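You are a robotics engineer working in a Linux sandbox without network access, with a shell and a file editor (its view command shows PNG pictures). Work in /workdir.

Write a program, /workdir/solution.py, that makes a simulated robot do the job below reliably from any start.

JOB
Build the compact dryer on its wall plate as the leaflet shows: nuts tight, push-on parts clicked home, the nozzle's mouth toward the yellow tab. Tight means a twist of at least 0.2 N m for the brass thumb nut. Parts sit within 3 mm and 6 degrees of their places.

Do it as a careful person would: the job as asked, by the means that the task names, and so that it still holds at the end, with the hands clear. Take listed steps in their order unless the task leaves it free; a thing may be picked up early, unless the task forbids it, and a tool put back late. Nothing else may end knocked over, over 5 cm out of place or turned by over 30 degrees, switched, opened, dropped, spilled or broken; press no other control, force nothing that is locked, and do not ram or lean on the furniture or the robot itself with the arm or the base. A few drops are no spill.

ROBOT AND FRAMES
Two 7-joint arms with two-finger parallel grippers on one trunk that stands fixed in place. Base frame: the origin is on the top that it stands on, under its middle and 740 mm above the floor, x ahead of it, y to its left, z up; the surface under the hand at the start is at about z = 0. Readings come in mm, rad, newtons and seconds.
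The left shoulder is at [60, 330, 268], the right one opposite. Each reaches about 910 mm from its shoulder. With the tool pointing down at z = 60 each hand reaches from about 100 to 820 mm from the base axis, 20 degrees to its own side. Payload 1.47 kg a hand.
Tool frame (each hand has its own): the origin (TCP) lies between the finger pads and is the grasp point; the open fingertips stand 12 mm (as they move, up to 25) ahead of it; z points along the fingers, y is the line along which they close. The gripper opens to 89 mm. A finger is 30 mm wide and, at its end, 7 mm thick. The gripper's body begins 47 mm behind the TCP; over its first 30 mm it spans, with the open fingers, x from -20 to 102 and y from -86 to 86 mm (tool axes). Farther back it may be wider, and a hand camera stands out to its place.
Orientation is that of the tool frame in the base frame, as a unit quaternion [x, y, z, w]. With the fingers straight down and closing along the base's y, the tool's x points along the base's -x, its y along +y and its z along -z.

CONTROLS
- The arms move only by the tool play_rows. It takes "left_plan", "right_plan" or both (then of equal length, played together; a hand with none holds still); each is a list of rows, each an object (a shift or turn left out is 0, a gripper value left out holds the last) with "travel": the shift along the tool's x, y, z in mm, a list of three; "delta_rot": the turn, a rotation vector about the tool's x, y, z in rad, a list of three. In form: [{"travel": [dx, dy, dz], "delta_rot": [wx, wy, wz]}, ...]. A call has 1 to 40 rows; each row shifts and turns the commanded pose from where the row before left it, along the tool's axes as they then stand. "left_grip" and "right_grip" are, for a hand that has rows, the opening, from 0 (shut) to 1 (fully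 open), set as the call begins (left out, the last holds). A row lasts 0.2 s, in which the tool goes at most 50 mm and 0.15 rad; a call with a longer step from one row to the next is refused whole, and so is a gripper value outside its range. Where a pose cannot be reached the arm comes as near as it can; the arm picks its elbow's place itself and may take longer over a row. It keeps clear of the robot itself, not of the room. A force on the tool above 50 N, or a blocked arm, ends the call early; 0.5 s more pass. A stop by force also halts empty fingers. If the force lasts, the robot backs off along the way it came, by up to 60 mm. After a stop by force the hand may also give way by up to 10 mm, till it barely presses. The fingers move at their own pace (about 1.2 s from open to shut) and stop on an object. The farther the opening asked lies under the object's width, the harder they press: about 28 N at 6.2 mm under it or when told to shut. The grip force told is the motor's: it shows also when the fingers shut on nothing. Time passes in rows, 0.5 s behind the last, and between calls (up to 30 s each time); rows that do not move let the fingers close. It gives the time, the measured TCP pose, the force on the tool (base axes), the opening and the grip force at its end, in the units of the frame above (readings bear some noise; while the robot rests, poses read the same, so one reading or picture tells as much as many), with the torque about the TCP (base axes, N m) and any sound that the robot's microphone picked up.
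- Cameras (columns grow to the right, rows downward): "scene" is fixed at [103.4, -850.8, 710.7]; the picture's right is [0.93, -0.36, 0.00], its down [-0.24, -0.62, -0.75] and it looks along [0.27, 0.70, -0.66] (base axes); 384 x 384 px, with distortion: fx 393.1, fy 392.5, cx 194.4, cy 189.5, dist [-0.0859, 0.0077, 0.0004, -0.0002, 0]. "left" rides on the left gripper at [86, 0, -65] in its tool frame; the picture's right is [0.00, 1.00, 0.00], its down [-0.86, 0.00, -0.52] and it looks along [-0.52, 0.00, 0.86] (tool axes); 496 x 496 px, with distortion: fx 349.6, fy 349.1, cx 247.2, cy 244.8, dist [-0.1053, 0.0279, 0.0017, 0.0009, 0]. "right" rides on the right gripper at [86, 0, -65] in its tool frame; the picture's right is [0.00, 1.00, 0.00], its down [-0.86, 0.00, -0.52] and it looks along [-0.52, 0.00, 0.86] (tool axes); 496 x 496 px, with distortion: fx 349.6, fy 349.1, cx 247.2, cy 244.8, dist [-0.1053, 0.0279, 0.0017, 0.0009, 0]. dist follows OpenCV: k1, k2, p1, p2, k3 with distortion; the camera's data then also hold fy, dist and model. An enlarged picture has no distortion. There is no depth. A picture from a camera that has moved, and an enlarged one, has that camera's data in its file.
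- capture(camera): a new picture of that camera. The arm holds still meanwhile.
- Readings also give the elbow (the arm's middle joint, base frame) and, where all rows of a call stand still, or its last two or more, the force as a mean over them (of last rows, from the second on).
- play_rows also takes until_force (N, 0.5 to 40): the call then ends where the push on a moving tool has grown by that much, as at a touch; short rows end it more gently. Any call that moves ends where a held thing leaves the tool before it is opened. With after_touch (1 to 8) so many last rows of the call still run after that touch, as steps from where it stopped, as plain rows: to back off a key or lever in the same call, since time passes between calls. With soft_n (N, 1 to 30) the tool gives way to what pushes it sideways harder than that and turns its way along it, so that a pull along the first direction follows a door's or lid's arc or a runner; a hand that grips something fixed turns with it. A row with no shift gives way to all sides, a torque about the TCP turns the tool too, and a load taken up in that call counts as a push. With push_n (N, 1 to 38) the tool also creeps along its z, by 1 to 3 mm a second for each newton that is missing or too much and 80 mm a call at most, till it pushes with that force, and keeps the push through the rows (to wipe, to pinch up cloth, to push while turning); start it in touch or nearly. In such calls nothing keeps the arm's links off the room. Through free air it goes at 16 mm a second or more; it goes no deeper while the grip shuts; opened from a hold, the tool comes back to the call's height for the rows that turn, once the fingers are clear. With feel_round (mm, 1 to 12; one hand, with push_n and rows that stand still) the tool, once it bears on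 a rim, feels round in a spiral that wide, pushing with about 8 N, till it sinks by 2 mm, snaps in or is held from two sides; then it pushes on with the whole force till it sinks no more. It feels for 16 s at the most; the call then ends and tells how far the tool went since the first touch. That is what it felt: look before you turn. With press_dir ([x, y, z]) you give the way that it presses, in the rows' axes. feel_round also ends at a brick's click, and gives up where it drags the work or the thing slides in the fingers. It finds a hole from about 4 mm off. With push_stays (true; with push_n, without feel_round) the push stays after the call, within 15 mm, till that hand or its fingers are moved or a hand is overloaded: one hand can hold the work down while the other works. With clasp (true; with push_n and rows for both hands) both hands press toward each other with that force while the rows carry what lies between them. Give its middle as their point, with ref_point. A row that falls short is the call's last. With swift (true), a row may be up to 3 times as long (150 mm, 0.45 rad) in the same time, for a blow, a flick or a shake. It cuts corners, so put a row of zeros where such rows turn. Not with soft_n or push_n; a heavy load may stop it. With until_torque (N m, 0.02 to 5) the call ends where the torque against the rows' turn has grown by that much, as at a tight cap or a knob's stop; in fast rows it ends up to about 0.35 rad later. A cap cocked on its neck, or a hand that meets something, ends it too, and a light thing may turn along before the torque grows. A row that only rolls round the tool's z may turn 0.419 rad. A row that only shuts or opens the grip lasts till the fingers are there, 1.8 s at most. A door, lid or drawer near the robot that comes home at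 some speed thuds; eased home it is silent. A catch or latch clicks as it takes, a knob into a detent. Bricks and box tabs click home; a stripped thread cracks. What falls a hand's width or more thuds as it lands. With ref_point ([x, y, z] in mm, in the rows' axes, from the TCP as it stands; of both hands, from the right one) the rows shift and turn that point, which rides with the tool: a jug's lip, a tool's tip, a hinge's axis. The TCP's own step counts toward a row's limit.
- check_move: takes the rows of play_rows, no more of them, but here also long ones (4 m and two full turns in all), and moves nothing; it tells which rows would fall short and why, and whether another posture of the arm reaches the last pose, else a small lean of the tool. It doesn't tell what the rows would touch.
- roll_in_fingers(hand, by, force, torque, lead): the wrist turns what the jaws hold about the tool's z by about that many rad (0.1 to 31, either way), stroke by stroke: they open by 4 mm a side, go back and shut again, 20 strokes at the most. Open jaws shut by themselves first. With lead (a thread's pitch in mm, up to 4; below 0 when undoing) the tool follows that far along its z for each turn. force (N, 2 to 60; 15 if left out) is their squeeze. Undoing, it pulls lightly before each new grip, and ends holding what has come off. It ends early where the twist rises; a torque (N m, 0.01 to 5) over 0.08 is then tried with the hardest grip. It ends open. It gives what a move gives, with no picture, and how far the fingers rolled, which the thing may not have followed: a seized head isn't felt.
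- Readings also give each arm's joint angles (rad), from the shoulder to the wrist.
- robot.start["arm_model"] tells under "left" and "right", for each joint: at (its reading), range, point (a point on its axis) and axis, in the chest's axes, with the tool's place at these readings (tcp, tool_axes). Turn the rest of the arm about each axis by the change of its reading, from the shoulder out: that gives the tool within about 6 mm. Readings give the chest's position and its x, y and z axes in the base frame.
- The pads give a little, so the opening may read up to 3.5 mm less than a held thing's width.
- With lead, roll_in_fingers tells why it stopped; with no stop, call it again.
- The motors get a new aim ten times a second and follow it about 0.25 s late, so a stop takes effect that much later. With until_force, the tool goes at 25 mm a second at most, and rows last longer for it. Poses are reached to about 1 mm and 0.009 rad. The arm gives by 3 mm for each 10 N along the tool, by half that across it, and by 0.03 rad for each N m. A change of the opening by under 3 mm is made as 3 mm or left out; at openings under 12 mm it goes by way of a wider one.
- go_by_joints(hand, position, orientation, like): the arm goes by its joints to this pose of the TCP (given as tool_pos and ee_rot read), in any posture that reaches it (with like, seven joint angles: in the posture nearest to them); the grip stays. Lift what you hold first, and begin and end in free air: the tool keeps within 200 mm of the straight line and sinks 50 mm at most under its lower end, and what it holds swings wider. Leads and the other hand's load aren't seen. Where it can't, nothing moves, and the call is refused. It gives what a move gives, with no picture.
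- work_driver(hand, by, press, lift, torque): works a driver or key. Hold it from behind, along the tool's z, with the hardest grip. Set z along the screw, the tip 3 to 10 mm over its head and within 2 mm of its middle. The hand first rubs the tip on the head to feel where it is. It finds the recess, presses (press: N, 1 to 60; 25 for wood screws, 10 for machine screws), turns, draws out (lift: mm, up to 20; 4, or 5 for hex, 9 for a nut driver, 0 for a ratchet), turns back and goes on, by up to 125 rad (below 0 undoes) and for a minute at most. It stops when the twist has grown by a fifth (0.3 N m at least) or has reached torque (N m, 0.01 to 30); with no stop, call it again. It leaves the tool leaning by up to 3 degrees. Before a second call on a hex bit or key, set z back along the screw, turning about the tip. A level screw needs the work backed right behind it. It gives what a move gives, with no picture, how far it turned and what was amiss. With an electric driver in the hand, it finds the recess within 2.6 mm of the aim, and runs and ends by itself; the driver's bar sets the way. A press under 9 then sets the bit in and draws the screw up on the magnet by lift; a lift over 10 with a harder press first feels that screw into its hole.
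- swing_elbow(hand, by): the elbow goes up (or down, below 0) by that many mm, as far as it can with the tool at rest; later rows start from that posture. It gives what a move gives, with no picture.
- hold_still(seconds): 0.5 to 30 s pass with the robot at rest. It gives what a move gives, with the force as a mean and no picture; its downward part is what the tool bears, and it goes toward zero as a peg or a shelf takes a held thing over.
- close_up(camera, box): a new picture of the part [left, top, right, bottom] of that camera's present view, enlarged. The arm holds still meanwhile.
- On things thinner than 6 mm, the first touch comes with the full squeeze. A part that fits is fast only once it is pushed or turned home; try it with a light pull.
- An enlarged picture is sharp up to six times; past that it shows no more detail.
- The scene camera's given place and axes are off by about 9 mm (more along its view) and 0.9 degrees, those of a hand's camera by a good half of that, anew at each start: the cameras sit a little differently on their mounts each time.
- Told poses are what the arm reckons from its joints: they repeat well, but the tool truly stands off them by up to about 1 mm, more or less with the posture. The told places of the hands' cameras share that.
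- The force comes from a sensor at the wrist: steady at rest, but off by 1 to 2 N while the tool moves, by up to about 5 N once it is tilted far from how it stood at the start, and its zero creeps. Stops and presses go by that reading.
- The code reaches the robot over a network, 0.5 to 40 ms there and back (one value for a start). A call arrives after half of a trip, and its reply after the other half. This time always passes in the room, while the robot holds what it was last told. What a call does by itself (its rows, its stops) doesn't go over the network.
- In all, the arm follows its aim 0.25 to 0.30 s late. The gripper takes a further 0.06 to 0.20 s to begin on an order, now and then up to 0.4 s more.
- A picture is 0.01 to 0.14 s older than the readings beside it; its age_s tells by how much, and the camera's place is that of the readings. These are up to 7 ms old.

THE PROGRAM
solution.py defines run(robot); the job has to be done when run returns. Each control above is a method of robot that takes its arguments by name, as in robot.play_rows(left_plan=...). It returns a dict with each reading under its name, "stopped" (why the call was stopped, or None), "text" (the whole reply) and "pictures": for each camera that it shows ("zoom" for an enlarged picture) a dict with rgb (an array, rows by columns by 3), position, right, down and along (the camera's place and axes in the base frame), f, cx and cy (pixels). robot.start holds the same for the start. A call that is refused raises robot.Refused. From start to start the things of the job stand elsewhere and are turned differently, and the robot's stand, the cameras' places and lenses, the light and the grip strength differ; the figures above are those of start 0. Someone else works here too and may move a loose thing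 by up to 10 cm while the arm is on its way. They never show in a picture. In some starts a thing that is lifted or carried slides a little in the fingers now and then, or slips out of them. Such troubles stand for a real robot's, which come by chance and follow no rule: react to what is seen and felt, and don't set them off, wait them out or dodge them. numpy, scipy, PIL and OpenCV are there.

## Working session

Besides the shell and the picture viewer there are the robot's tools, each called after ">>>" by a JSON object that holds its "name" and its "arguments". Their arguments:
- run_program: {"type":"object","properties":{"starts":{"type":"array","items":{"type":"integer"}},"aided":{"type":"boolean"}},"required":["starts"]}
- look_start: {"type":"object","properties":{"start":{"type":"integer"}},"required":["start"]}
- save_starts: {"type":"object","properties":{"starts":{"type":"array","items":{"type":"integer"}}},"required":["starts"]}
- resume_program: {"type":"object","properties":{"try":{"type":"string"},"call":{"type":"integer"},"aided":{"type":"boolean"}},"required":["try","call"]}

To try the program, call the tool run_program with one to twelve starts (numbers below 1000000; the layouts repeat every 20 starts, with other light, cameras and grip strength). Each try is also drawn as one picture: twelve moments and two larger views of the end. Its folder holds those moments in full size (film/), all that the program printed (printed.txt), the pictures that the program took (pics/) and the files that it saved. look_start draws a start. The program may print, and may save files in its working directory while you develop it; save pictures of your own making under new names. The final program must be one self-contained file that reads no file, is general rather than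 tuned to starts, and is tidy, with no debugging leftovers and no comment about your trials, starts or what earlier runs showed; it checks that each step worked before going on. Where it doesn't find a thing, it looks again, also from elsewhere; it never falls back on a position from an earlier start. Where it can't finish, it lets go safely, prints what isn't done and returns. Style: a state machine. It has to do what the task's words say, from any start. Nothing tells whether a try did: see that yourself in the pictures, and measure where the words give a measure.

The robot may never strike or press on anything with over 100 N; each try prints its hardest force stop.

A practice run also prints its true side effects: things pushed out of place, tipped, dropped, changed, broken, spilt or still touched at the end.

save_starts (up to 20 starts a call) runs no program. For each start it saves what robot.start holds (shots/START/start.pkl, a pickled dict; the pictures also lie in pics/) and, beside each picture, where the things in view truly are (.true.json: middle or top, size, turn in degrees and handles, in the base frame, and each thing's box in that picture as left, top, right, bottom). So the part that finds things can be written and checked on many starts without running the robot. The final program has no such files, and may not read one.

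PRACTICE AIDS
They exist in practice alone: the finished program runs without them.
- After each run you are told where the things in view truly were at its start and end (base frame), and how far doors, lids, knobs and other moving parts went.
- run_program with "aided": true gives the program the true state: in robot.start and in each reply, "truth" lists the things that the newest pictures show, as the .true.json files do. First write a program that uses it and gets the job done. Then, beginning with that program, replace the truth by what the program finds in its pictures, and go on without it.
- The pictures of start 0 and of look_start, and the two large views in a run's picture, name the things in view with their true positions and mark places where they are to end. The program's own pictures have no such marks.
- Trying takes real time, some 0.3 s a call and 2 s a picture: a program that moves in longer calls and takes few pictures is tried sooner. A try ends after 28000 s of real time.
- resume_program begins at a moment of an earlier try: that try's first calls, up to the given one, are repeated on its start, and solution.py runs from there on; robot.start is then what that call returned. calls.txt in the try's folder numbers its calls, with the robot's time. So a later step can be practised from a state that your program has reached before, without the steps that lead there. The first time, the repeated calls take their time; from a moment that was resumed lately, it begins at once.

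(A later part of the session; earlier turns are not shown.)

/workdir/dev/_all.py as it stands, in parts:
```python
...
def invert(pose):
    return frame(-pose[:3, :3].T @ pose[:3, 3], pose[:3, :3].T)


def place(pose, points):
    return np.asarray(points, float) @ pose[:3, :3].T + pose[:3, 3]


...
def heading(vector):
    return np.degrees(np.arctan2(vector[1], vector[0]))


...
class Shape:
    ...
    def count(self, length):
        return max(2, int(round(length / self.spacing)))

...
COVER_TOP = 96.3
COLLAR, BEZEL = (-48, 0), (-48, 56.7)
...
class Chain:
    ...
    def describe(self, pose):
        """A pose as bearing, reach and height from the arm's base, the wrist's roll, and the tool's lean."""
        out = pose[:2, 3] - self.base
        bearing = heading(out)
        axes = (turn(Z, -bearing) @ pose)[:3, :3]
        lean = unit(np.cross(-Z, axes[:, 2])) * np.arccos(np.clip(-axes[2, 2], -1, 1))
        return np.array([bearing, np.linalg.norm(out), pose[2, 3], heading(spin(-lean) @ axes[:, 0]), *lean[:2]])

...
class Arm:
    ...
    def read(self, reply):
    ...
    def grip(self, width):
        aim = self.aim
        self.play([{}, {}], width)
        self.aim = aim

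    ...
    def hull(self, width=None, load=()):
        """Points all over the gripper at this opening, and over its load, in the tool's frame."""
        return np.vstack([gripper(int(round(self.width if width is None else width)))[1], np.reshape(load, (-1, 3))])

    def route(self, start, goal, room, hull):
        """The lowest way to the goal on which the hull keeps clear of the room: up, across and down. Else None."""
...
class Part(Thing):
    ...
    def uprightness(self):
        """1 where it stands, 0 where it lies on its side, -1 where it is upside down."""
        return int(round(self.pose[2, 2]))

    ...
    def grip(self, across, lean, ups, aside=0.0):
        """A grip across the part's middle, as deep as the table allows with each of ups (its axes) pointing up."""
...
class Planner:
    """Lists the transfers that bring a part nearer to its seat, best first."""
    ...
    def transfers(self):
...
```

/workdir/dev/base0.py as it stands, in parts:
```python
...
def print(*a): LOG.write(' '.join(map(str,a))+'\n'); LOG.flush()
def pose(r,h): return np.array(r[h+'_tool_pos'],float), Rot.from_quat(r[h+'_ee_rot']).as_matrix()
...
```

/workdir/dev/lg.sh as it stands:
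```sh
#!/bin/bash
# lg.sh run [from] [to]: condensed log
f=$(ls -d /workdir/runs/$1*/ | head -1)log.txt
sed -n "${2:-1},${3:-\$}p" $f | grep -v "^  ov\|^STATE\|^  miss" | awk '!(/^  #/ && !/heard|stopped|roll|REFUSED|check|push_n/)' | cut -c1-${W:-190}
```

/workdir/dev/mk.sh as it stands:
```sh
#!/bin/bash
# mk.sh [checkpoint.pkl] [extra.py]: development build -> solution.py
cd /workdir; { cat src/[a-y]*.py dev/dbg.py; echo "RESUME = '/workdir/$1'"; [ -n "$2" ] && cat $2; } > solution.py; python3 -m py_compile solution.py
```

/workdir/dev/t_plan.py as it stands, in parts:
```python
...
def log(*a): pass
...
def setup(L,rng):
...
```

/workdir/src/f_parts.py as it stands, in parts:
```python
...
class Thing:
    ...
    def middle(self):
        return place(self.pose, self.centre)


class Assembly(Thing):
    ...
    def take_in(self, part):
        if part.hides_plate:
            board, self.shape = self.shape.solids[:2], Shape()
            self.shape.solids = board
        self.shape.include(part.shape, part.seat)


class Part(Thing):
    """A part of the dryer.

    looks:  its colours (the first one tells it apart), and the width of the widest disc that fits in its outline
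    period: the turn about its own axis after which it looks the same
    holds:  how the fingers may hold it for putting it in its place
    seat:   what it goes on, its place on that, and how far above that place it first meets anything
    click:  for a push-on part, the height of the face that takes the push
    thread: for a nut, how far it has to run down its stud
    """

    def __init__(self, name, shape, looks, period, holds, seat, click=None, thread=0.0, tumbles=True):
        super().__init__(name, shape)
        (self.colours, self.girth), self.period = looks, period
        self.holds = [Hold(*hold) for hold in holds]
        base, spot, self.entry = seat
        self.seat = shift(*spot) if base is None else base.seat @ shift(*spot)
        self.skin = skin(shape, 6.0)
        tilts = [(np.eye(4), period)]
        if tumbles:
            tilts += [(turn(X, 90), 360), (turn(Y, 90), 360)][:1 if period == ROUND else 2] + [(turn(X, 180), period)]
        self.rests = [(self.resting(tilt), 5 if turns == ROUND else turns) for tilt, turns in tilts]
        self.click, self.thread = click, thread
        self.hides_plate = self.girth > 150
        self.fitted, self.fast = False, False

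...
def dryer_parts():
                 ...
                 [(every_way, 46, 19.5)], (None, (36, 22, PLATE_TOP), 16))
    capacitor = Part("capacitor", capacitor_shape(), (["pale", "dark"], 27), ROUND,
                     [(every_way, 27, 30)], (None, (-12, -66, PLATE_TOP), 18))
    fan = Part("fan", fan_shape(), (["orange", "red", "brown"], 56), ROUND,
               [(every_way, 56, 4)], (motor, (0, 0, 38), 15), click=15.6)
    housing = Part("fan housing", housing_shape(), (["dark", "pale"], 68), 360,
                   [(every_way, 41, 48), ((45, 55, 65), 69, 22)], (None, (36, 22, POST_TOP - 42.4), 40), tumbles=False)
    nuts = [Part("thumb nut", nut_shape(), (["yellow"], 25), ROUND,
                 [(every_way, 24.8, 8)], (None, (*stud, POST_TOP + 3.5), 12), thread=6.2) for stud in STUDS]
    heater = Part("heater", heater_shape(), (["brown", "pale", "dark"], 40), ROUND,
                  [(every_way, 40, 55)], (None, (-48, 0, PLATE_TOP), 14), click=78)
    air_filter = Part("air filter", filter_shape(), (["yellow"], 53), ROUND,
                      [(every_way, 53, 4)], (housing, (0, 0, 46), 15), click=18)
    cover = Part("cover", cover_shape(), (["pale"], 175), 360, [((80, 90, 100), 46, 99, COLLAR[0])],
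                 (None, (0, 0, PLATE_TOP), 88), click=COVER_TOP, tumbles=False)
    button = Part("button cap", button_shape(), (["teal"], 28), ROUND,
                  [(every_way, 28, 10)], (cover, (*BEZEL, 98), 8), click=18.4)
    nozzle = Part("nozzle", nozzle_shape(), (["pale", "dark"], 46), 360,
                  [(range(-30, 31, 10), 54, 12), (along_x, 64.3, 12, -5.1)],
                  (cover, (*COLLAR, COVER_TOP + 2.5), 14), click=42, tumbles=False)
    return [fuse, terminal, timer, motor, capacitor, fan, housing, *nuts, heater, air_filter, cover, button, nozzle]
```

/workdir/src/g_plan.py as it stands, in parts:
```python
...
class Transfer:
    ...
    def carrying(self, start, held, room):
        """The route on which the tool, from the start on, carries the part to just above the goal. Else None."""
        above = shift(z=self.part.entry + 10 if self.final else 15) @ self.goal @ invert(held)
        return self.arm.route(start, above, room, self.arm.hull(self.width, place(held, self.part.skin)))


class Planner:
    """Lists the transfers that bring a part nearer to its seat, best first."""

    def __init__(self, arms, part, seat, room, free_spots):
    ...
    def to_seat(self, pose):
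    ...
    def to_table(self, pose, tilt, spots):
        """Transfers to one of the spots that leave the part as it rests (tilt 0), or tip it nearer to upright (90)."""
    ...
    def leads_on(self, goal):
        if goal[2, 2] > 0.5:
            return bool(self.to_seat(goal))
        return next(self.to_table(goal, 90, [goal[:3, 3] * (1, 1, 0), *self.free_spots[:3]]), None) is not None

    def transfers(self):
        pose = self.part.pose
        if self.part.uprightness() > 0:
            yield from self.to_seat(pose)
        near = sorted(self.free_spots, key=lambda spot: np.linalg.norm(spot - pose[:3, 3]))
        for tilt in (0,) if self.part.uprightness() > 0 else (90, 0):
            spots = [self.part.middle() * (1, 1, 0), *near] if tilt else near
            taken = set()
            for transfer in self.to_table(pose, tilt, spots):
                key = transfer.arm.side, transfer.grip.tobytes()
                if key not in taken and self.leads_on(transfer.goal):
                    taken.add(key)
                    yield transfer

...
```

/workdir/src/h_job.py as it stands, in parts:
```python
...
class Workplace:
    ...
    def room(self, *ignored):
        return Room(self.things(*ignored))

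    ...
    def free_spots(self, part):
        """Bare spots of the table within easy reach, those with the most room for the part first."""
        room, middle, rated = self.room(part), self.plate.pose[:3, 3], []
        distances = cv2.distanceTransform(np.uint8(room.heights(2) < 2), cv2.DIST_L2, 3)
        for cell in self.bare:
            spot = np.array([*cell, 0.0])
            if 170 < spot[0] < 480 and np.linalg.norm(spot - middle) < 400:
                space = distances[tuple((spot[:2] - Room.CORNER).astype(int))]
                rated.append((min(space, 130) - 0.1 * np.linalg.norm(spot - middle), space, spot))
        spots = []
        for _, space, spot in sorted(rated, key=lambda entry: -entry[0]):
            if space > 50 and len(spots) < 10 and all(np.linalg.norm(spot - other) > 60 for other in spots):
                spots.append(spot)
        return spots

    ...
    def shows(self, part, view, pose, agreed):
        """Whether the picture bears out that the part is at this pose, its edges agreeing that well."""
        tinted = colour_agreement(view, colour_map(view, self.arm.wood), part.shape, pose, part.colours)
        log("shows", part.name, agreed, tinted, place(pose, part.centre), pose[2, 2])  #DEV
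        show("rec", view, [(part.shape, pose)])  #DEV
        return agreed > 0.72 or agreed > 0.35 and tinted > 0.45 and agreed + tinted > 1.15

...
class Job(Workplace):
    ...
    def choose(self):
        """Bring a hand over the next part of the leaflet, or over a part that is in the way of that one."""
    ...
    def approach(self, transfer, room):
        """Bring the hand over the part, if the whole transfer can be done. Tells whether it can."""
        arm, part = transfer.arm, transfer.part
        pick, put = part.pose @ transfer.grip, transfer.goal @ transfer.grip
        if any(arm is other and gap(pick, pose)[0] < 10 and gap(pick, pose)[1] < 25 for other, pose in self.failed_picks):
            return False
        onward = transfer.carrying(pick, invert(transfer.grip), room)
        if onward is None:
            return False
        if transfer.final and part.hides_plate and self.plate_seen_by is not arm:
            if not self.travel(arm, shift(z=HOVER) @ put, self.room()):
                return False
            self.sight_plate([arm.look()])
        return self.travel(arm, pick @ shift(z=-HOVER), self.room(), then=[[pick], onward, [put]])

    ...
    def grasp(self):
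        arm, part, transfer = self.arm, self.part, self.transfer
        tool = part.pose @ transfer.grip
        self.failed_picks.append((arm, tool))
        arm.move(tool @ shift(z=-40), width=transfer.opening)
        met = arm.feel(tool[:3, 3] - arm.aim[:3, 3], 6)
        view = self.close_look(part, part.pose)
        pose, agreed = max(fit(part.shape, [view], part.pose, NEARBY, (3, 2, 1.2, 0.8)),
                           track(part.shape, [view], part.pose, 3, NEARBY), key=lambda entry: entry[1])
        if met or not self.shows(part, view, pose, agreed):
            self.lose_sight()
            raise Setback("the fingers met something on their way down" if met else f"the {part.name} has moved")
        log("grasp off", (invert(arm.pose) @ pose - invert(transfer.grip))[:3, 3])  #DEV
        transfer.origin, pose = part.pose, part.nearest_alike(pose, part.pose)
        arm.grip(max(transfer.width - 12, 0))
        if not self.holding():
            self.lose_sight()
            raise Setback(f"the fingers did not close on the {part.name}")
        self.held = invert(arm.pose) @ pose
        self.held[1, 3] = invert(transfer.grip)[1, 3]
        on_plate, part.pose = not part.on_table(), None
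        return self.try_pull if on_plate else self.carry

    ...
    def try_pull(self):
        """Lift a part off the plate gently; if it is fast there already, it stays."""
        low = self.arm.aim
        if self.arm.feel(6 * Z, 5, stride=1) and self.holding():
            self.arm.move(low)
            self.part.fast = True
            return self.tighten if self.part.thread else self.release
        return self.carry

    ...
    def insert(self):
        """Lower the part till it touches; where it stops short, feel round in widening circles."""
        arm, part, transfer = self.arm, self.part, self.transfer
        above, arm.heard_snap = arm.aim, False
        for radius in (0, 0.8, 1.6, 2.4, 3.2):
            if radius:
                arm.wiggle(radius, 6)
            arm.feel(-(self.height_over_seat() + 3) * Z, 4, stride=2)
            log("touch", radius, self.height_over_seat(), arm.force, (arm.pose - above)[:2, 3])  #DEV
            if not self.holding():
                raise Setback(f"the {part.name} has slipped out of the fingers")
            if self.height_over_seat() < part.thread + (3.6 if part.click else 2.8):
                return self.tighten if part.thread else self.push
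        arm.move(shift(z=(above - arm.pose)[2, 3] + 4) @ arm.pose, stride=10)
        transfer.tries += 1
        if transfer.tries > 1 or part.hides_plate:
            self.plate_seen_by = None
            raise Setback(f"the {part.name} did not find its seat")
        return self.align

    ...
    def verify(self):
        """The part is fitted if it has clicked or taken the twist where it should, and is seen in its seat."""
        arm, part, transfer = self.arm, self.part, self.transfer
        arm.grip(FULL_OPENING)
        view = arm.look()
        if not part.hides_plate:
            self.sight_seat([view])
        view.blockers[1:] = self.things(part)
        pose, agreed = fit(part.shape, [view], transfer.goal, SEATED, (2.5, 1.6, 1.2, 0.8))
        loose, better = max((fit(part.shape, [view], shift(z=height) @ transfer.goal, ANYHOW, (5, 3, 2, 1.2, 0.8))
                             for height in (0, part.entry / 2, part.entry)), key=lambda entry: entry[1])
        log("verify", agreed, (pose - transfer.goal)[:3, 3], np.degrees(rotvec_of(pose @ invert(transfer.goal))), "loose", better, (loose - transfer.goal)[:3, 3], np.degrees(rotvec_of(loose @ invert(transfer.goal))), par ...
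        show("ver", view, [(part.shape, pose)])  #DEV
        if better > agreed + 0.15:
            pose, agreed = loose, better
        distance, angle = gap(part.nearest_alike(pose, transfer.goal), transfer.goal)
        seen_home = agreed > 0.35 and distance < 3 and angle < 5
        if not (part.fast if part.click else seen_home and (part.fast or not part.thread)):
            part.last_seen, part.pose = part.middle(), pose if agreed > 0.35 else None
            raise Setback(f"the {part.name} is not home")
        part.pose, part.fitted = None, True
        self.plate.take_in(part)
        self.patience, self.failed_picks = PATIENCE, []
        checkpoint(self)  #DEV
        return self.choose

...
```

```bash
cd /workdir && python3 - <<'E'
def sub(f,a,b):
    s=open(f).read(); assert s.count(a)==1,(f,a); open(f,'w').write(s.replace(a,b))
sub('src/g_plan.py','''        if goal[2, 2] > 0.5:
            return bool(self.to_seat(goal))
        return next(self.to_table(goal, 90, [goal[:3, 3] * (1, 1, 0), *self.free_spots[:3]]), None) is not None
''','''        """Whether the part can be taken further from this pose."""
        spots = [goal[:3, 3] * (1, 1, 0), *self.free_spots[:3]]
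        onward = self.to_seat(goal) if goal[2, 2] > 0.5 else self.to_table(goal, 90, spots)
        return any(transfer.carrying(goal @ transfer.grip, invert(transfer.grip), self.room)
                   for transfer in itertools.islice(onward, 4))
''')
sub('src/h_job.py','''            if 170 < spot[0] < 480 and np.linalg.norm(spot - middle) < 400:
''','''            reach = min(np.linalg.norm(spot[:2] - arm.chain.base) for arm in self.arms)
            if 170 < spot[0] < 480 and reach > 255 and np.linalg.norm(spot - middle) < 400:
''')
E
(python3 dev/t_plan.py 2 0 1 2 3 4 5 6 7 8 9 > /tmp/p1.txt &  python3 dev/t_plan.py 2 10 11 12 13 14 15 16 17 18 19 > /tmp/p2.txt; wait); cat /tmp/p1.txt /tmp/p2.txt | sed 's/([0-9]*)//g'; dev/mk.sh runs/018_start0/ck_585.pkl
```

```text
0 2 8s fuse:rlL term:rL time:lR moto:L capa:R fan:L hous:R nut:rR nut:lR heat:lL filt:R cove:L butt:R nozz:rL
1 2 4s fuse:lrL term:rR time:rR moto:R capa:L fan:R hous:R nut:R nut:R heater? filt:rR cove:L butt:R nozz:R
2 2 6s fuse:rR term:lL time:lR moto:R capa:L fan:lL hous:R nut:L nut:R heat:L filt:R cove:L butt:R nozz:lL
3 2 8s fuse:lR term:rR time:rlL moto:R capa:R fan:rR hous:R nut:lR nut:lR heat:lrR filt:L cove:L butt:L nozz:R
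4 2 6s fuse:lL term:rR time:lR moto:R capa:lL fan:R hous:R nut:R nut:L heat:lrL filt:R cove:L butt:R nozz:lL
5 2 6s fuse:rL term:rR time:llR motor? capa:R fan:R hous:R nut:lL nut:R heat:llL filt:rR cove:L butt:L nozz:R
6 2 6s fuse:llL term:lL time:lR moto:L capa:L fan:L hous:R nut:L nut:L heat:lrL filt:L cove:L butt:lL nozz:L
7 2 4s fuse:lL terminal? timer? moto:L capa:R fan:L hous:L nut:R nut:L heat:llL filt:R cove:L butt:L nozz:L
8 2 5s fuse:rR term:rL time:lR moto:R capa:L fan:R hous:R nut:R nut:R heat:llL filt:L cove:L butt:L nozz:lL
9 2 6s fuse:llR term:rrR time:lR moto:lR capa:R fan:R hous:R nut:R nut:L heat:llR filt:R cove:L butt:L nozz:R
10 2 7s fuse:lL term:rrL time:rlR moto:L capa:L fan:R hous:R nut:R nut:L heat:lL filt:R cove:L butt:lL nozz:lL
11 2 5s fuse? term:lL time:rR moto:R capacitor? fan:R hous:R nut:R nut:L heat:llL filt:lR cove:L butt:R nozz:rL
12 2 6s fuse:llL term:rrL time:rR moto:R capa:R fan:L hous:R nut:rR nut:R heat:llL filt:R cove:L butt:L nozz:rR
13 2 6s fuse? term:rL time:rR moto:lL capa:R fan:L hous:L nut:L nut:R heat:llL filt:L cove:L butt:rL nozz:L
14 2 5s fuse:rlL term:rR time:lR moto:L capa:L fan:R hous:R nut:R nut:R heat:llL filt:L cove:L butt:L nozz:rL
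15 2 7s fuse:rL term:llR time:lR moto:R capa:L fan:lR hous:R nut:R nut:L heat:rL filt:L cove:L butt:L nozz:lL
16 2 5s fuse:llL term:rR time:lR moto:L capa:L fan:R hous:R nut:R nut:L heat:llL filt:R cove:L butt:L nozz:R
17 2 7s fuse:lrR term:l[moto]FAIL@[ 87. -66.   8.] time:llR moto:L capa:L fan:lL hous:R nut:R nut:lL heat:lL filt:R cove:L butt:R nozz:L
18 2 6s fuse:rR term:rR time:R moto:L capa:rL fan:rL hous:R nut:lR nut:R heat:llR filt:R cove:L butt:L nozz:lL
19 2 12s fuse:rlL terminal? time:rrrrrrrrLOOP moto:lR capa:R fan:R hous:R nut:R nut? heat:llR filt:rR cove:L butt:L nozz:rL
```

>>> {"name": "resume_program", "arguments": {"try": "018_start0", "call": 585}}

```text
start 0: the program ran to its end; ended at 1320 s after 59 calls; force stops 0; side effects: none; picture: runs/020_start0/film.png
truly, at the start (base frame, mm): white capacitor middle [221.0, 101.0, 26.0], turned 28.0 degrees; fan motor middle [200.0, -96.0, 27.0], turned -135.0 degrees; black fan housing middle [416.0, -354.0, 30.0], turned -86.0 degrees; blue timer middle [449.0, -188.0, 14.0], turned -110.0 degrees; green terminal block middle [269.0, -299.0, 8.0], turned -158.0 degrees; red fuse carrier middle [319.0, 163.0, 7.0], turned 101.0 degrees; orange fan middle [261.0, -195.0, 11.0], turned 77.0 degrees; brass thumb nut middle [160.0, -446.0, 10.0], turned -14.0 degrees; brass thumb nut middle [175.0, -337.0, 10.0], turned -63.0 degrees; yellow air filter middle [346.0, -515.0, 9.0], turned 54.0 degrees; brown heater middle [451.0, 200.0, 20.0], turned 18.0 degrees; white dryer cover middle [487.0, 377.0, 56.0], turned -75.0 degrees; air nozzle middle [214.0, 234.0, 21.0], turned 109.0 degrees; dryer wall plate middle [357.0, -10.0, 41.0], turned -90.0 degrees; dryer leaflet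 middle [633.0, -41.0, 133.0], turned -88.0 degrees
truly, at the end (base frame, mm): white dryer cover middle [365.0, -10.0, 60.0], turned -90.0 degrees; air nozzle middle [312.0, -10.0, 121.0], turned -91.0 degrees; teal button cap middle [317.0, 48.0, 111.0], turned 5.0 degrees; white valve head middle [415.0, 640.0, 26.0], turned -90.0 degrees; white valve head middle [415.0, 690.0, 26.0], turned -90.0 degrees; white valve head middle [415.0, 590.0, 26.0], turned -90.0 degrees; blue valve knob middle [330.0, 627.0, 8.0], turned -90.0 degrees; blue valve knob middle [330.0, 695.0, 8.0], turned -90.0 degrees; orange flow limiter middle [255.0, 640.0, 9.0], turned -90.0 degrees; green flow limiter middle [255.0, 690.0, 9.0], turned -90.0 degrees; white valve head middle [415.0, 540.0, 26.0], turned -90.0 degrees; blue valve knob middle [330.0, 559.0, 8.0], turned -90.0 degrees; green flow limiter middle [255.0, 590.0, 9.0], turned -90.0 degrees; orange flow limiter middle [255.0, 540.0, 9.0], turned -90.0 degrees
The dryer is built.
```

```bash
cd /workdir && dev/lg.sh 020 | tail -32
```

```text
shows nozzle 0.7 0.7 [213.65 234.36  22.02] 1.0
grasp off [-0.39  0.45 -1.27]
hold firm 0.69 [-0.31 -0.5  -0.17] [ 0.14  0.21 -1.37]
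hold loose 0.69 [-0.26 -0.48 -0.32] [ 0.4  -0.05 -2.73]
  #598 t1235.6 play r plan=10 until_force=2.5 [300.9, 220.6, 35.6] F [-0.8, 0.2, 1.2] w 64.0 stopped in row 6 (right hand): FORCE
transfer nozzle left True 64.3 89.0 pick [-24.64 264.17  31.77  91.08   0.    -0.  ] put [-53.36 422.37 135.9  -36.86   0.    -0.  ] [317.26  -8.92 104.15]
inspect evidence 62.57 63.74 (np.float64(0.046557611265766616), np.float64(0.09368408673513656))
shows nozzle 0.61 0.66 [301.11 218.9   21.02] 1.0
inspect 1.56 0.06
shows nozzle 0.58 0.57 [300.68 218.88  21.47] 1.0
SETBACK the nozzle has moved wall 96 cpu 3
shows nozzle 0.05 0.48 [-56.3  176.28  21.  ] 1.0
shows nozzle 0.67 0.85 [301.41 219.73  21.02] 1.0
transfer nozzle right True 64.3 89.0 pick [ 66.28 600.3   31.79  -1.74  -0.     0.  ] put [  51.87  408.19  135.9  -142.09   -0.     -0.  ] [317.26  -8.92 104.15]
inspect evidence 60.39 59.71 (np.float64(0.01814850216663674), np.float64(0.02145888409150011))
shows nozzle 0.6 0.67 [300.42 220.14  21.04] 1.0
inspect 1.09 1.78
shows nozzle 0.62 0.56 [300.01 219.99  21.5 ] 1.0
grasp off [-0.66 -0.54 -0.77]
hold firm 0.66 [-0.34  0.25 -0.56] [ 0.04  0.15 -1.33]
hold loose 0.68 [-0.08  0.16 -0.96] [ 0.03 -0.04 -3.2 ]
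base 0.82 [-0.03 -0.78  0.24] -0.21 [365.56 -10.11   1.74]
  #633 t1299.0 play r plan=11 until_force=4 [312.1, -9.7, 142.0] F [-0.2, 0.3, 1.3] w 64.0 stopped in row 9 (right hand): FORCE
touch 0 5.84 [-0.2  0.3  1.3] [-0.28  1.04]
  #634 t1302.4 play r plan=14 push_n=6 [312.2, -10.0, 140.8] F [-0.8, 0.5, 4.2] w 64.0 
  #635 t1303.6 play r plan=4 until_force=4 [312.1, -10.1, 138.7] F [0.3, 0.6, 0.4] w 64.0 stopped in row 3 (right hand): FORCE
touch 0.8 2.54 [0.3 0.6 0.4] [-0.28  0.64]
  #636 t1306.1 play r plan=8 until_force=18 [311.8, -10.5, 133.0] F [1.7, 1.8, -4.9] w 64.0 heard: snap | stopped in row 8 (right hand): FORCE
pushed -3.17 [ 1.7  1.8 -4.9]
base 0.85 [-0.48 -0.37  0.11] -0.02 [365.08 -10.49   1.85]
verify 0.54 [ 0.02  0.07 -3.08] [-0.6   0.14 -1.88] loose 0.54 [ 0.1   0.1  -3.35] [-0.78  0.08 -2.35] True
CHECKPOINT 641 wall 131 cpu 6
```

View /workdir/runs/020_start0/film.png

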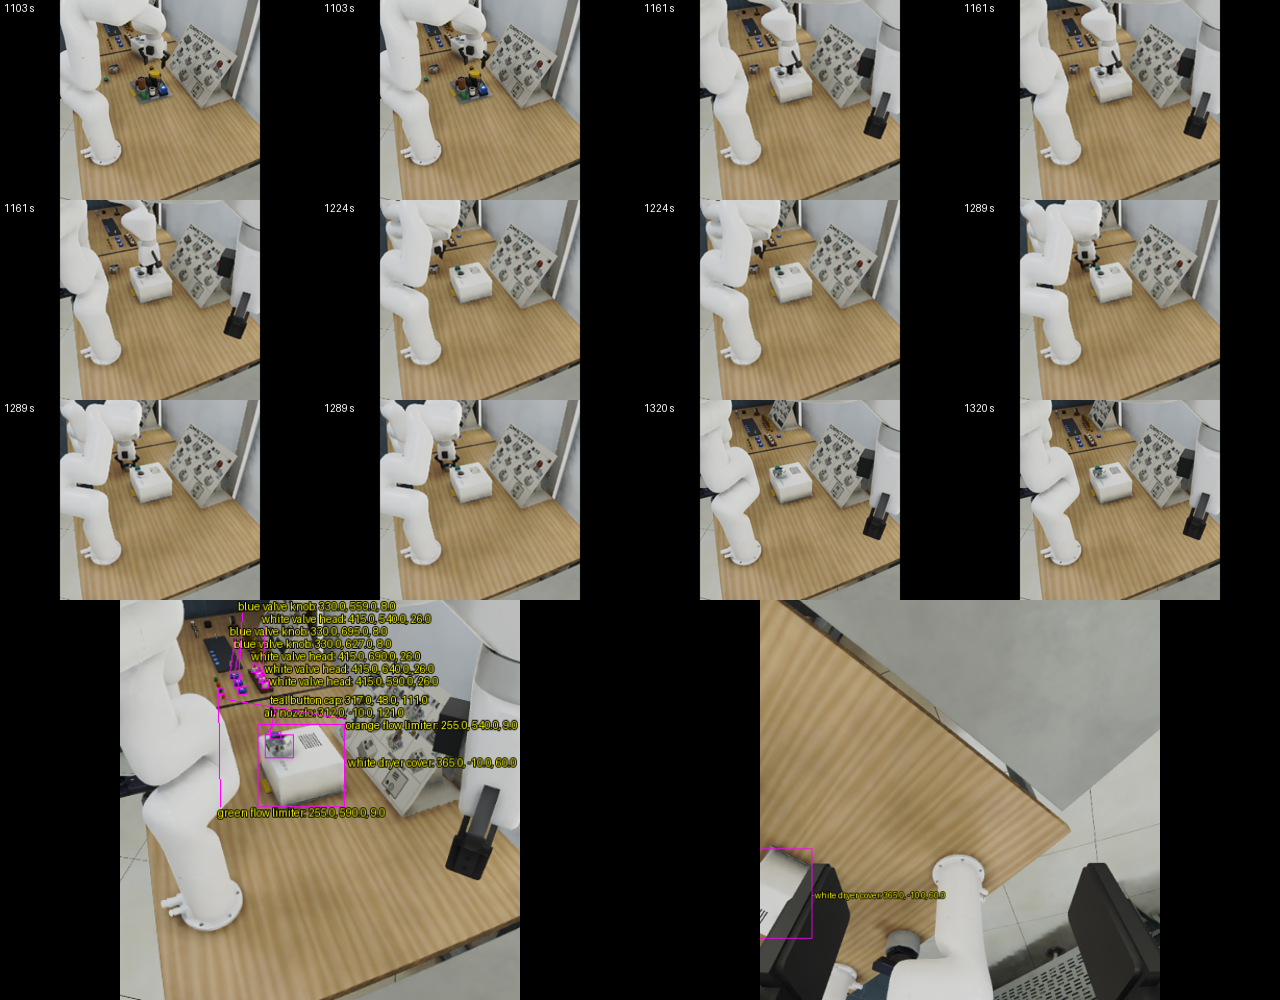

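```bash
cd /workdir && python3 - <<'E'
def sub(f,a,b):
    s=open(f).read(); assert s.count(a)==1,(f,a); open(f,'w').write(s.replace(a,b))
f='src/f_parts.py'
sub(f,'''    thread: for a nut, how far it has to run down its stud
''','''    proud:  how high it stands over its place till it is pushed or screwed home
''')
sub(f,'click=None, thread=0.0, tumbles=True):','click=None, proud=0.0, threaded=False, tumbles=True):')
sub(f,'self.click, self.thread = click, thread','self.click, self.proud, self.threaded = click, proud, threaded')
sub(f,'12), thread=6.2) for stud','12), proud=6.2, threaded=True)\n            for stud')
sub(f,'(*COLLAR, COVER_TOP + 2.5), 14), click=42, tumbles','(*COLLAR, COVER_TOP), 16), click=42, proud=3, tumbles')
f='src/h_job.py'
sub(f,'return self.tighten if self.part.thread else self.release','return self.tighten if self.part.threaded else self.release')
sub(f,'''< part.thread + (3.6 if part.click else 2.8):
                return self.tighten if part.thread else''','''< part.proud + (3.6 if part.click else 2.8):
                return self.tighten if part.threaded else''')
sub(f,'(part.fast or not part.thread)','(part.fast or not part.threaded)')
sub(f,'''        if met or not self.shows(part, view, pose, agreed):
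''','''        if met or agreed < 0.45 and not self.shows(part, view, pose, agreed):
''')
sub(f,'''log("grasp off", (invert''','''log("grasp off", agreed, (invert''')
E
cat > /tmp/t.py <<'E'
import sys; sys.argv=['x']
src=open('/workdir/dev/t_plan.py').read().split("if __name__")[0]; exec(src)
job=setup(19,np.random.default_rng(2))
for p in job.parts[:2]:
    p.pose=None; p.fitted=True; job.plate.take_in(p)
p=job.parts[2]; print(job.plate.pose[:3,3],heading(job.plate.pose[:3,0]),p.pose[:3,3],p.pose[:3,2])
def travel(arm,goal,room,then=()):
    r=arm.route(arm.chain.aside,goal,room,arm.hull(60)) is not None; print('travel',r); return r
job.travel=travel
for i in range(3):
    pl=Planner(job.arms,p,job.plate.pose@p.seat,job.room(p),job.free_spots(p)); print(np.array(pl.free_spots)[:,:2].tolist(), p.middle(), p.pose[:3,2])
    for tr in itertools.islice(pl.transfers(),4):
        pick=p.pose@tr.grip
        print(i,tr.arm.side,tr.final,tr.goal[2,2].round(),tr.goal[:3,3].round(),tr.arm.chain.describe(pick).round(1),tr.arm.chain.describe(tr.goal@tr.grip).round(1),tr.carrying(pick,invert(tr.grip),pl.room) is not None)
    job.patience=20; job.choose(); p.pose=job.transfer.goal
E
python3 /tmp/t.py
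```

```text
[315. -10.   0.] 0.0 [237.97 136.7   14.  ] [0.95 0.3  0.  ]
[[280.0, 200.0], [420.0, -200.0], [340.0, 160.0], [320.0, 260.0], [320.0, 380.0], [380.0, -300.0]] [258. 143.  14.] [0.95 0.3  0.  ]
0 right False 0.0 [272. 181.  14.] [ 67.3 512.8  27.6  40.2  -0.    0. ] [ 67.5 573.8  27.6  90.   -0.   -0. ] True
0 left False 0.0 [269. 182.  14.] [-43.4 272.3  27.6 -29.2   0.   -0. ] [-30.6 255.5  27.6  -0.    0.    0. ] True
0 left False 0.0 [269. 182.  14.] [-43.8 276.4  30.3 -28.7   0.2   0.3] [-30.6 260.2  30.3  -0.5   0.    0.3] True
0 right False 0.0 [272. 181.  14.] [ 66.9 509.2  30.3  40.5   0.2  -0.3] [ 67.  573.9  30.3  90.9   0.3   0. ] True
travel True
[[280.0, 200.0], [420.0, -200.0], [340.0, 160.0], [320.0, 260.0], [320.0, 380.0], [380.0, -300.0]] [280. 200.  14.] [0.38 0.92 0.  ]
1 left False 1.0 [280. 200.   0.] [-28.8 254.5  31.3  96.2  -0.6  -0.1] [-33.4 243.3  29.1  46.3   0.7  -0.7] False
1 right False 0.0 [272. 181.  14.] [ 67.5 573.8  28.1  -0.    0.   -0. ] [ 67.5 573.8  28.1   0.    0.   -0. ] True
1 left False 0.0 [269. 182.  14.] [-30.6 255.5  27.6   8.    0.   -0. ] [-30.6 255.5  27.6  -0.    0.   -0. ] True
1 right False 0.0 [272. 181.  14.] [ 67.5 569.   30.8  -0.   -0.   -0.3] [ 67.5 569.   30.8   0.2   0.   -0.3] True
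travel True
[[280.0, 200.0], [420.0, -200.0], [340.0, 160.0], [320.0, 260.0], [320.0, 380.0], [380.0, -300.0]] [280. 200.  14.] [0.38 0.92 0.  ]
2 left False 1.0 [280. 200.   0.] [-28.8 254.5  31.3  96.2  -0.6  -0.1] [-33.4 243.3  29.1  46.3   0.7  -0.7] False
2 right False 0.0 [272. 181.  14.] [ 67.5 573.8  28.1  -0.   -0.    0. ] [ 67.5 573.8  28.1   0.   -0.    0. ] True
2 left False 0.0 [269. 182.  14.] [-30.6 255.5  27.6   8.   -0.   -0. ] [-30.6 255.5  27.6   0.   -0.    0. ] True
2 right False 0.0 [272. 181.  14.] [ 67.5 569.   30.8  -0.   -0.   -0.3] [ 67.5 569.   30.8   0.2   0.   -0.3] True
travel True
```

```bash
cd /workdir && python3 - <<'E'
def sub(f,a,b):
    s=open(f).read(); assert s.count(a)==1,(f,a); open(f,'w').write(s.replace(a,b))
f='src/g_plan.py'
sub(f,'''        return any(transfer.carrying(goal @ transfer.grip, invert(transfer.grip), self.room)
                   for transfer in itertools.islice(onward, 4))
''','''        return any(transfer.planned_route(goal, self.room) for transfer in itertools.islice(onward, 4))
''')
sub(f,'''self.arm.hull(self.width, place(held, self.part.skin)))
''','''self.arm.hull(self.width, place(held, self.part.skin)))

    def planned_route(self, pose, room):
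        """That route for the part picked up at this pose just as planned."""
        return self.carrying(pose @ self.grip, invert(self.grip), room)
''')
sub(f,'''        near = sorted(self.free_spots, key=lambda spot: np.linalg.norm(spot - pose[:3, 3]))
        for tilt in (0,) if self.part.uprightness() > 0 else (90, 0):
            spots = [self.part.middle() * (1, 1, 0), *near] if tilt else near
            taken = set()
            for transfer in self.to_table(pose, tilt, spots):
                key = transfer.arm.side, transfer.grip.tobytes()
                if key not in taken and self.leads_on(transfer.goal):
''','''        here = self.part.middle() * (1, 1, 0)
        elsewhere = sorted((spot for spot in self.free_spots if np.linalg.norm(spot - here) > 30),
                           key=lambda spot: np.linalg.norm(spot - here))
        for tilt in (0,) if self.part.uprightness() > 0 else (90, 0):
            taken = set()
            for transfer in self.to_table(pose, tilt, [here, *elsewhere] if tilt else elsewhere):
                key = transfer.arm.side, transfer.grip.tobytes()
                if key not in taken and transfer.planned_route(pose, self.room) and self.leads_on(transfer.goal):
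''')
sub('src/h_job.py','transfer.carrying(pick, invert(transfer.grip), room)','transfer.planned_route(part.pose, room)')
E
for s in 2 3; do (python3 dev/t_plan.py $s 0 1 2 3 4 5 6 7 8 9 > /tmp/p1.txt &  python3 dev/t_plan.py $s 10 11 12 13 14 15 16 17 18 19 > /tmp/p2.txt; wait); cat /tmp/p1.txt /tmp/p2.txt | sed 's/([0-9]*)//g' | grep "FAIL\|LOOP\|\[\| [0-9][0-9]s \|:[lr][lr][lr]"; done; dev/mk.sh
```

```text
3 2 10s fuse:lR term:rR time:rlL moto:R capa:R fan:rR hous:R nut:lR nut:lR heat:lrR filt:L cove:L butt:L nozz:R
17 2 7s fuse:lrR term:l[moto]FAIL@[ 87. -66.   8.] time:llR moto:L capa:L fan:lL hous:R nut:R nut:lL heat:lL filt:R cove:L butt:R nozz:L
4 3 9s fuse:lrrR term:rR time:rR moto:R capa:lL fan:R hous:R nut:R nut:L heat:llL filt:R cove:L butt:R nozz:lL
```

>>> {"name": "run_program", "arguments": {"starts": [37,21]}}

```text
start 37: the program ran to its end; ended at 738 s after 420 calls; force stops 0; side effects: none; picture: runs/021_start37/film.png
truly, at the start (base frame, mm): white capacitor middle [452.0, 52.0, 26.0], turned 157.0 degrees; black fan housing middle [397.0, -189.0, 30.0], turned -99.0 degrees; blue timer middle [368.0, -60.0, 14.0], turned -141.0 degrees; green terminal block middle [87.0, -66.0, 8.0], turned -142.0 degrees; red fuse carrier middle [166.0, 411.0, 7.0], turned 16.0 degrees; orange fan middle [167.0, -253.0, 11.0], turned -137.0 degrees; yellow air filter middle [479.0, -346.0, 9.0], turned -22.0 degrees; brown heater middle [411.0, 320.0, 20.0], turned -128.0 degrees; white dryer cover middle [404.0, 508.0, 56.0], turned 177.0 degrees; air nozzle middle [301.0, 300.0, 21.0], turned 79.0 degrees; dryer leaflet middle [589.0, 40.0, 133.0], turned -90.0 degrees; dryer wall plate middle [307.0, 90.0, 41.0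], turned -90.0 degrees
truly, at the end (base frame, mm): white capacitor middle [452.0, 52.0, 26.0], turned 157.0 degrees; fan motor middle [67.0, -171.0, 27.0], turned -142.0 degrees; black fan housing middle [397.0, -189.0, 30.0], turned -99.0 degrees; blue timer middle [368.0, -60.0, 14.0], turned -141.0 degrees; green terminal block middle [87.0, -66.0, 8.0], turned -142.0 degrees; red fuse carrier middle [281.0, -81.0, 16.0], turned -88.0 degrees; orange fan middle [167.0, -253.0, 11.0], turned -137.0 degrees; brass thumb nut middle [144.0, 76.0, 10.0], turned 101.0 degrees; brass thumb nut middle [84.0, -247.0, 10.0], turned -34.0 degrees; yellow air filter middle [479.0, -346.0, 9.0], turned -22.0 degrees; brown heater middle [411.0, 320.0, 20.0], turned -128.0 degrees; white dryer cover middle [404.0, 508.0, 56.0], turned 177.0 degrees; air nozzle middle [301.0, 300.0, 21.0], turned 79.0 degrees; teal button cap middle [164.0, 162.0, 10.0], turned -5.0 degrees; white valve head middle [365.0, 640.0, 26.0], turned -90.0 degrees; white valve head middle [365.0, 690.0, 26.0], turned -90.0 degrees
Not fitted: fuse carrier, terminal block, timer, motor, capacitor, fan, fan housing, thumb nut, thumb nut, heater, air filter, cover, button cap, nozzle (the fuse carrier did not find its seat).

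start 21: the program ran to its end; ended at 807 s after 565 calls; force stops 0; side effects: none; picture: runs/021_start21/film.png
truly, at the start (base frame, mm): white capacitor middle [257.0, -357.0, 26.0], turned -9.0 degrees; fan motor middle [436.0, -439.0, 27.0], turned -138.0 degrees; black fan housing middle [491.0, -670.0, 30.0], turned 95.0 degrees; blue timer middle [510.0, -532.0, 14.0], turned 47.0 degrees; green terminal block middle [320.0, -446.0, 8.0], turned -50.0 degrees; red fuse carrier middle [356.0, 15.0, 7.0], turned 145.0 degrees; orange fan middle [377.0, -553.0, 11.0], turned -173.0 degrees; brass thumb nut middle [472.0, -350.0, 10.0], turned -34.0 degrees; brass thumb nut middle [495.0, -230.0, 10.0], turned -161.0 degrees; yellow air filter middle [80.0, -508.0, 9.0], turned -159.0 degrees; brown heater middle [210.0, -64.0, 20.0], turned -104.0 degrees; white dryer cover middle [581.0, 128.0, 56.0], turned -166.0 degrees; teal button cap middle [349.0, -49.0, 10.0], turned -164.0 degrees; dryer wall plate middle [357.0, -210.0, 41.0], turned -90.0 degrees; dryer leaflet middle [639.0, -260.0, 133.0], turned -90.0 degrees
truly, at the end (base frame, mm): white capacitor middle [257.0, -357.0, 26.0], turned -9.0 degrees; fan motor middle [436.0, -439.0, 27.0], turned -138.0 degrees; black fan housing middle [491.0, -670.0, 30.0], turned 95.0 degrees; blue timer middle [510.0, -532.0, 14.0], turned 47.0 degrees; green terminal block middle [320.0, -446.0, 8.0], turned -50.0 degrees; red fuse carrier middle [316.0, -177.0, 19.0], turned 93.0 degrees; orange fan middle [377.0, -553.0, 11.0], turned -173.0 degrees; brass thumb nut middle [472.0, -350.0, 10.0], turned -34.0 degrees; brass thumb nut middle [495.0, -230.0, 10.0], turned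 -161.0 degrees; yellow air filter middle [80.0, -508.0, 9.0], turned -159.0 degrees; brown heater middle [210.0, -64.0, 20.0], turned -104.0 degrees; white dryer cover middle [581.0, 128.0, 56.0], turned -166.0 degrees; air nozzle middle [144.0, 47.0, 21.0], turned -74.0 degrees; teal button cap middle [349.0, -49.0, 10.0], turned -164.0 degrees; manifold board middle [327.0, 760.0, 18.0], turned -90.0 degrees; brass manifold pipe middle [473.0, 760.0, 27.0], turned -90.0 degrees
Not fitted: fuse carrier, terminal block, timer, motor, capacitor, fan, fan housing, thumb nut, thumb nut, heater, air filter, cover, button cap, nozzle (the fuse carrier was not found).
```

```bash
cd /workdir; dev/lg.sh 021_start37 1 200 | head -90
```

```text
plate 0.33 [681.62 175.6   -0.  ]
plate 0.76 [319.03  91.78  -0.08]
leaflet 0.7748734 [596.29  49.47 123.62] -0.29
calibrated left [np.float64(0.84), np.float64(0.81), np.float64(0.87), np.float64(0.79), np.float64(0.84)] [315.53  90.22  -0.08] 0.08 [-0.37  4.41 -2.2 ] [ 0.25  0.33 -0.26]
calibrated right [np.float64(0.85), np.float64(0.76), np.float64(0.82), np.float64(0.8), np.float64(0.86)] [315.12  89.82  -0.09] 0.07 [ 2.96 -1.56  3.67] [ 0.12  0.29 -0.13]
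shows fan 0.81 0.93 [ 166.78 -253.41   10.8 ] 1.0
shows air filter 0.69 0.99 [ 479.08 -347.33    9.  ] 1.0
shows fan housing 0.76 0.95 [ 397.15 -189.01   29.88] 1.0
shows motor 0.39 0.27 [  37.81 -501.43   23.  ] -0.0
shows nozzle 0.33 0.67 [  37.36 -524.17   21.  ] 1.0
shows capacitor 0.28 0.64 [  24.26 -516.59   13.5 ] 0.0
shows nozzle 0.42 0.71 [ -38.3  -524.29   21.  ] 1.0
shows motor 0.36 0.72 [ -31.02 -501.49   23.  ] 0.0
shows capacitor 0.13 0.5 [ -39.27 -519.49   13.5 ] 0.0
shows thumb nut 0.81 0.89 [  83.99 -247.45    9.9 ] 1.0
shows cover 0.14 0.65 [ 775.01 -259.56   55.9 ] 1.0
shows nozzle 0.09 0.58 [ 425.81 -514.64   21.  ] 1.0
shows motor 0.07 0.5 [ 399.82 -524.49   23.  ] -0.0
shows motor 0.09 0.62 [ 166.02 -498.1    26.5 ] -1.0
shows nozzle 0.09 0.64 [ 150.98 -514.93   21.  ] 1.0
shows motor 0.83 0.68 [  67.21 -171.81   26.5 ] 1.0
shows timer 0.8 0.88 [368.66 -61.31  14.03] 0.0
shows capacitor 0.88 0.98 [452.32  51.8   26.  ] 1.0
shows thumb nut 0.93 0.89 [144.04  75.44   9.9 ] 1.0
shows terminal block 0.87 0.97 [ 87.61 -67.29   8.01] 0.0
shows nozzle 0.03 0.6 [712.86 307.58  21.  ] 1.0
shows nozzle 0.55 0.79 [301.51 300.14  21.  ] 1.0
shows heater 0.64 0.98 [411.32 320.92  19.98] -0.0
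shows fuse carrier 0.92 0.92 [166.01 411.74   7.01] 0.0
shows button cap 0.93 0.9 [163.41 162.08   9.2 ] 1.0
shows cover 0.74 0.96 [405.06 508.17  56.  ] 1.0
missing []
CHECKPOINT 79 wall 77 cpu 22
transfer fuse carrier left False 32.0 58.0 pick [ 40.87 137.04  31.6   65.18  -0.55   0.26] put [-60.78 465.45  31.59  88.08  -0.61   0.02] [287.34 -94.22   7.  ]
inspect evidence 59.27 59.83 (np.float64(0.06757047654599155), np.float64(0.014431123944765029))
shows fuse carrier 0.82 0.68 [167.13 411.65   7.05] 0.0
inspect 1.11 0.18
shows fuse carrier 0.06 0.0 [167.39 410.61   7.45] 0.0
SETBACK the fuse carrier has moved wall 83 cpu 23
shows fuse carrier 0.78 0.91 [218.9  488.1    7.01] 0.0
transfer fuse carrier left False 32.0 58.0 pick [ 46.03 226.02  31.07  66.31  -0.32   0.14] put [-61.8  470.17  31.06  -0.53   0.     0.35] [265.83 -87.43   7.  ]
inspect evidence 57.57 57.99 (np.float64(0.03202682806805566), np.float64(0.0010016271988521732))
shows fuse carrier 0.81 0.74 [218.58 487.63   7.05] 0.0
inspect 0.55 0.13
grasp off 0.88 [ 0.21  0.03 -0.81]
hold firm 0.64 [-0.39 -0.23 -0.04] [ 0.    0.25 -0.45]
hold loose 0.7 [ 1.9  -0.12 -2.36] [ 0.15  1.01 -0.46]
  #105 t149.6 play l plan=10 until_force=2.5 [282.2, -84.1, 31.3] F [0.3, -0.3, 0.5] w 32.0 stopped in row 5 (left hand): FORCE
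transfer fuse carrier right False 26.0 52.0 pick [ 47.86 345.64  31.98 -20.19   0.21   0.57] put [ 45.58 315.04  29.56  45.77   0.69  -0.67] [280. -80.   0.]
inspect evidence 78.22 79.11 (np.float64(0.09540658010088585), np.float64(0.002046443605137988))
shows fuse carrier 0.94 0.68 [279.84 -79.49   7.05] 0.0
inspect 0.51 0.09
grasp off 0.9 [ 0.63  0.07 -0.81]
hold firm 0.86 [-1.63  0.21 -0.19] [ 0.01 -0.11  0.12]
hold loose 0.91 [-0.72  0.14 -1.06] [0.31 0.14 0.32]
  #122 t184.4 play r plan=10 until_force=2.5 [280.8, -104.3, 29.3] F [0.2, 0.1, 0.5] w 26.0 stopped in row 7 (right hand): FORCE
  #125 check: right hand would fall short: row 2, 3, 4, 5, 6, 7, 8, 9, 10, 11, 12, 13, 14, 15, 16, 17, 18, 19, 20, 21, 22, 23, 24, 25, 26, 27 (row 2: the arm would meet the robot's body; sho
```

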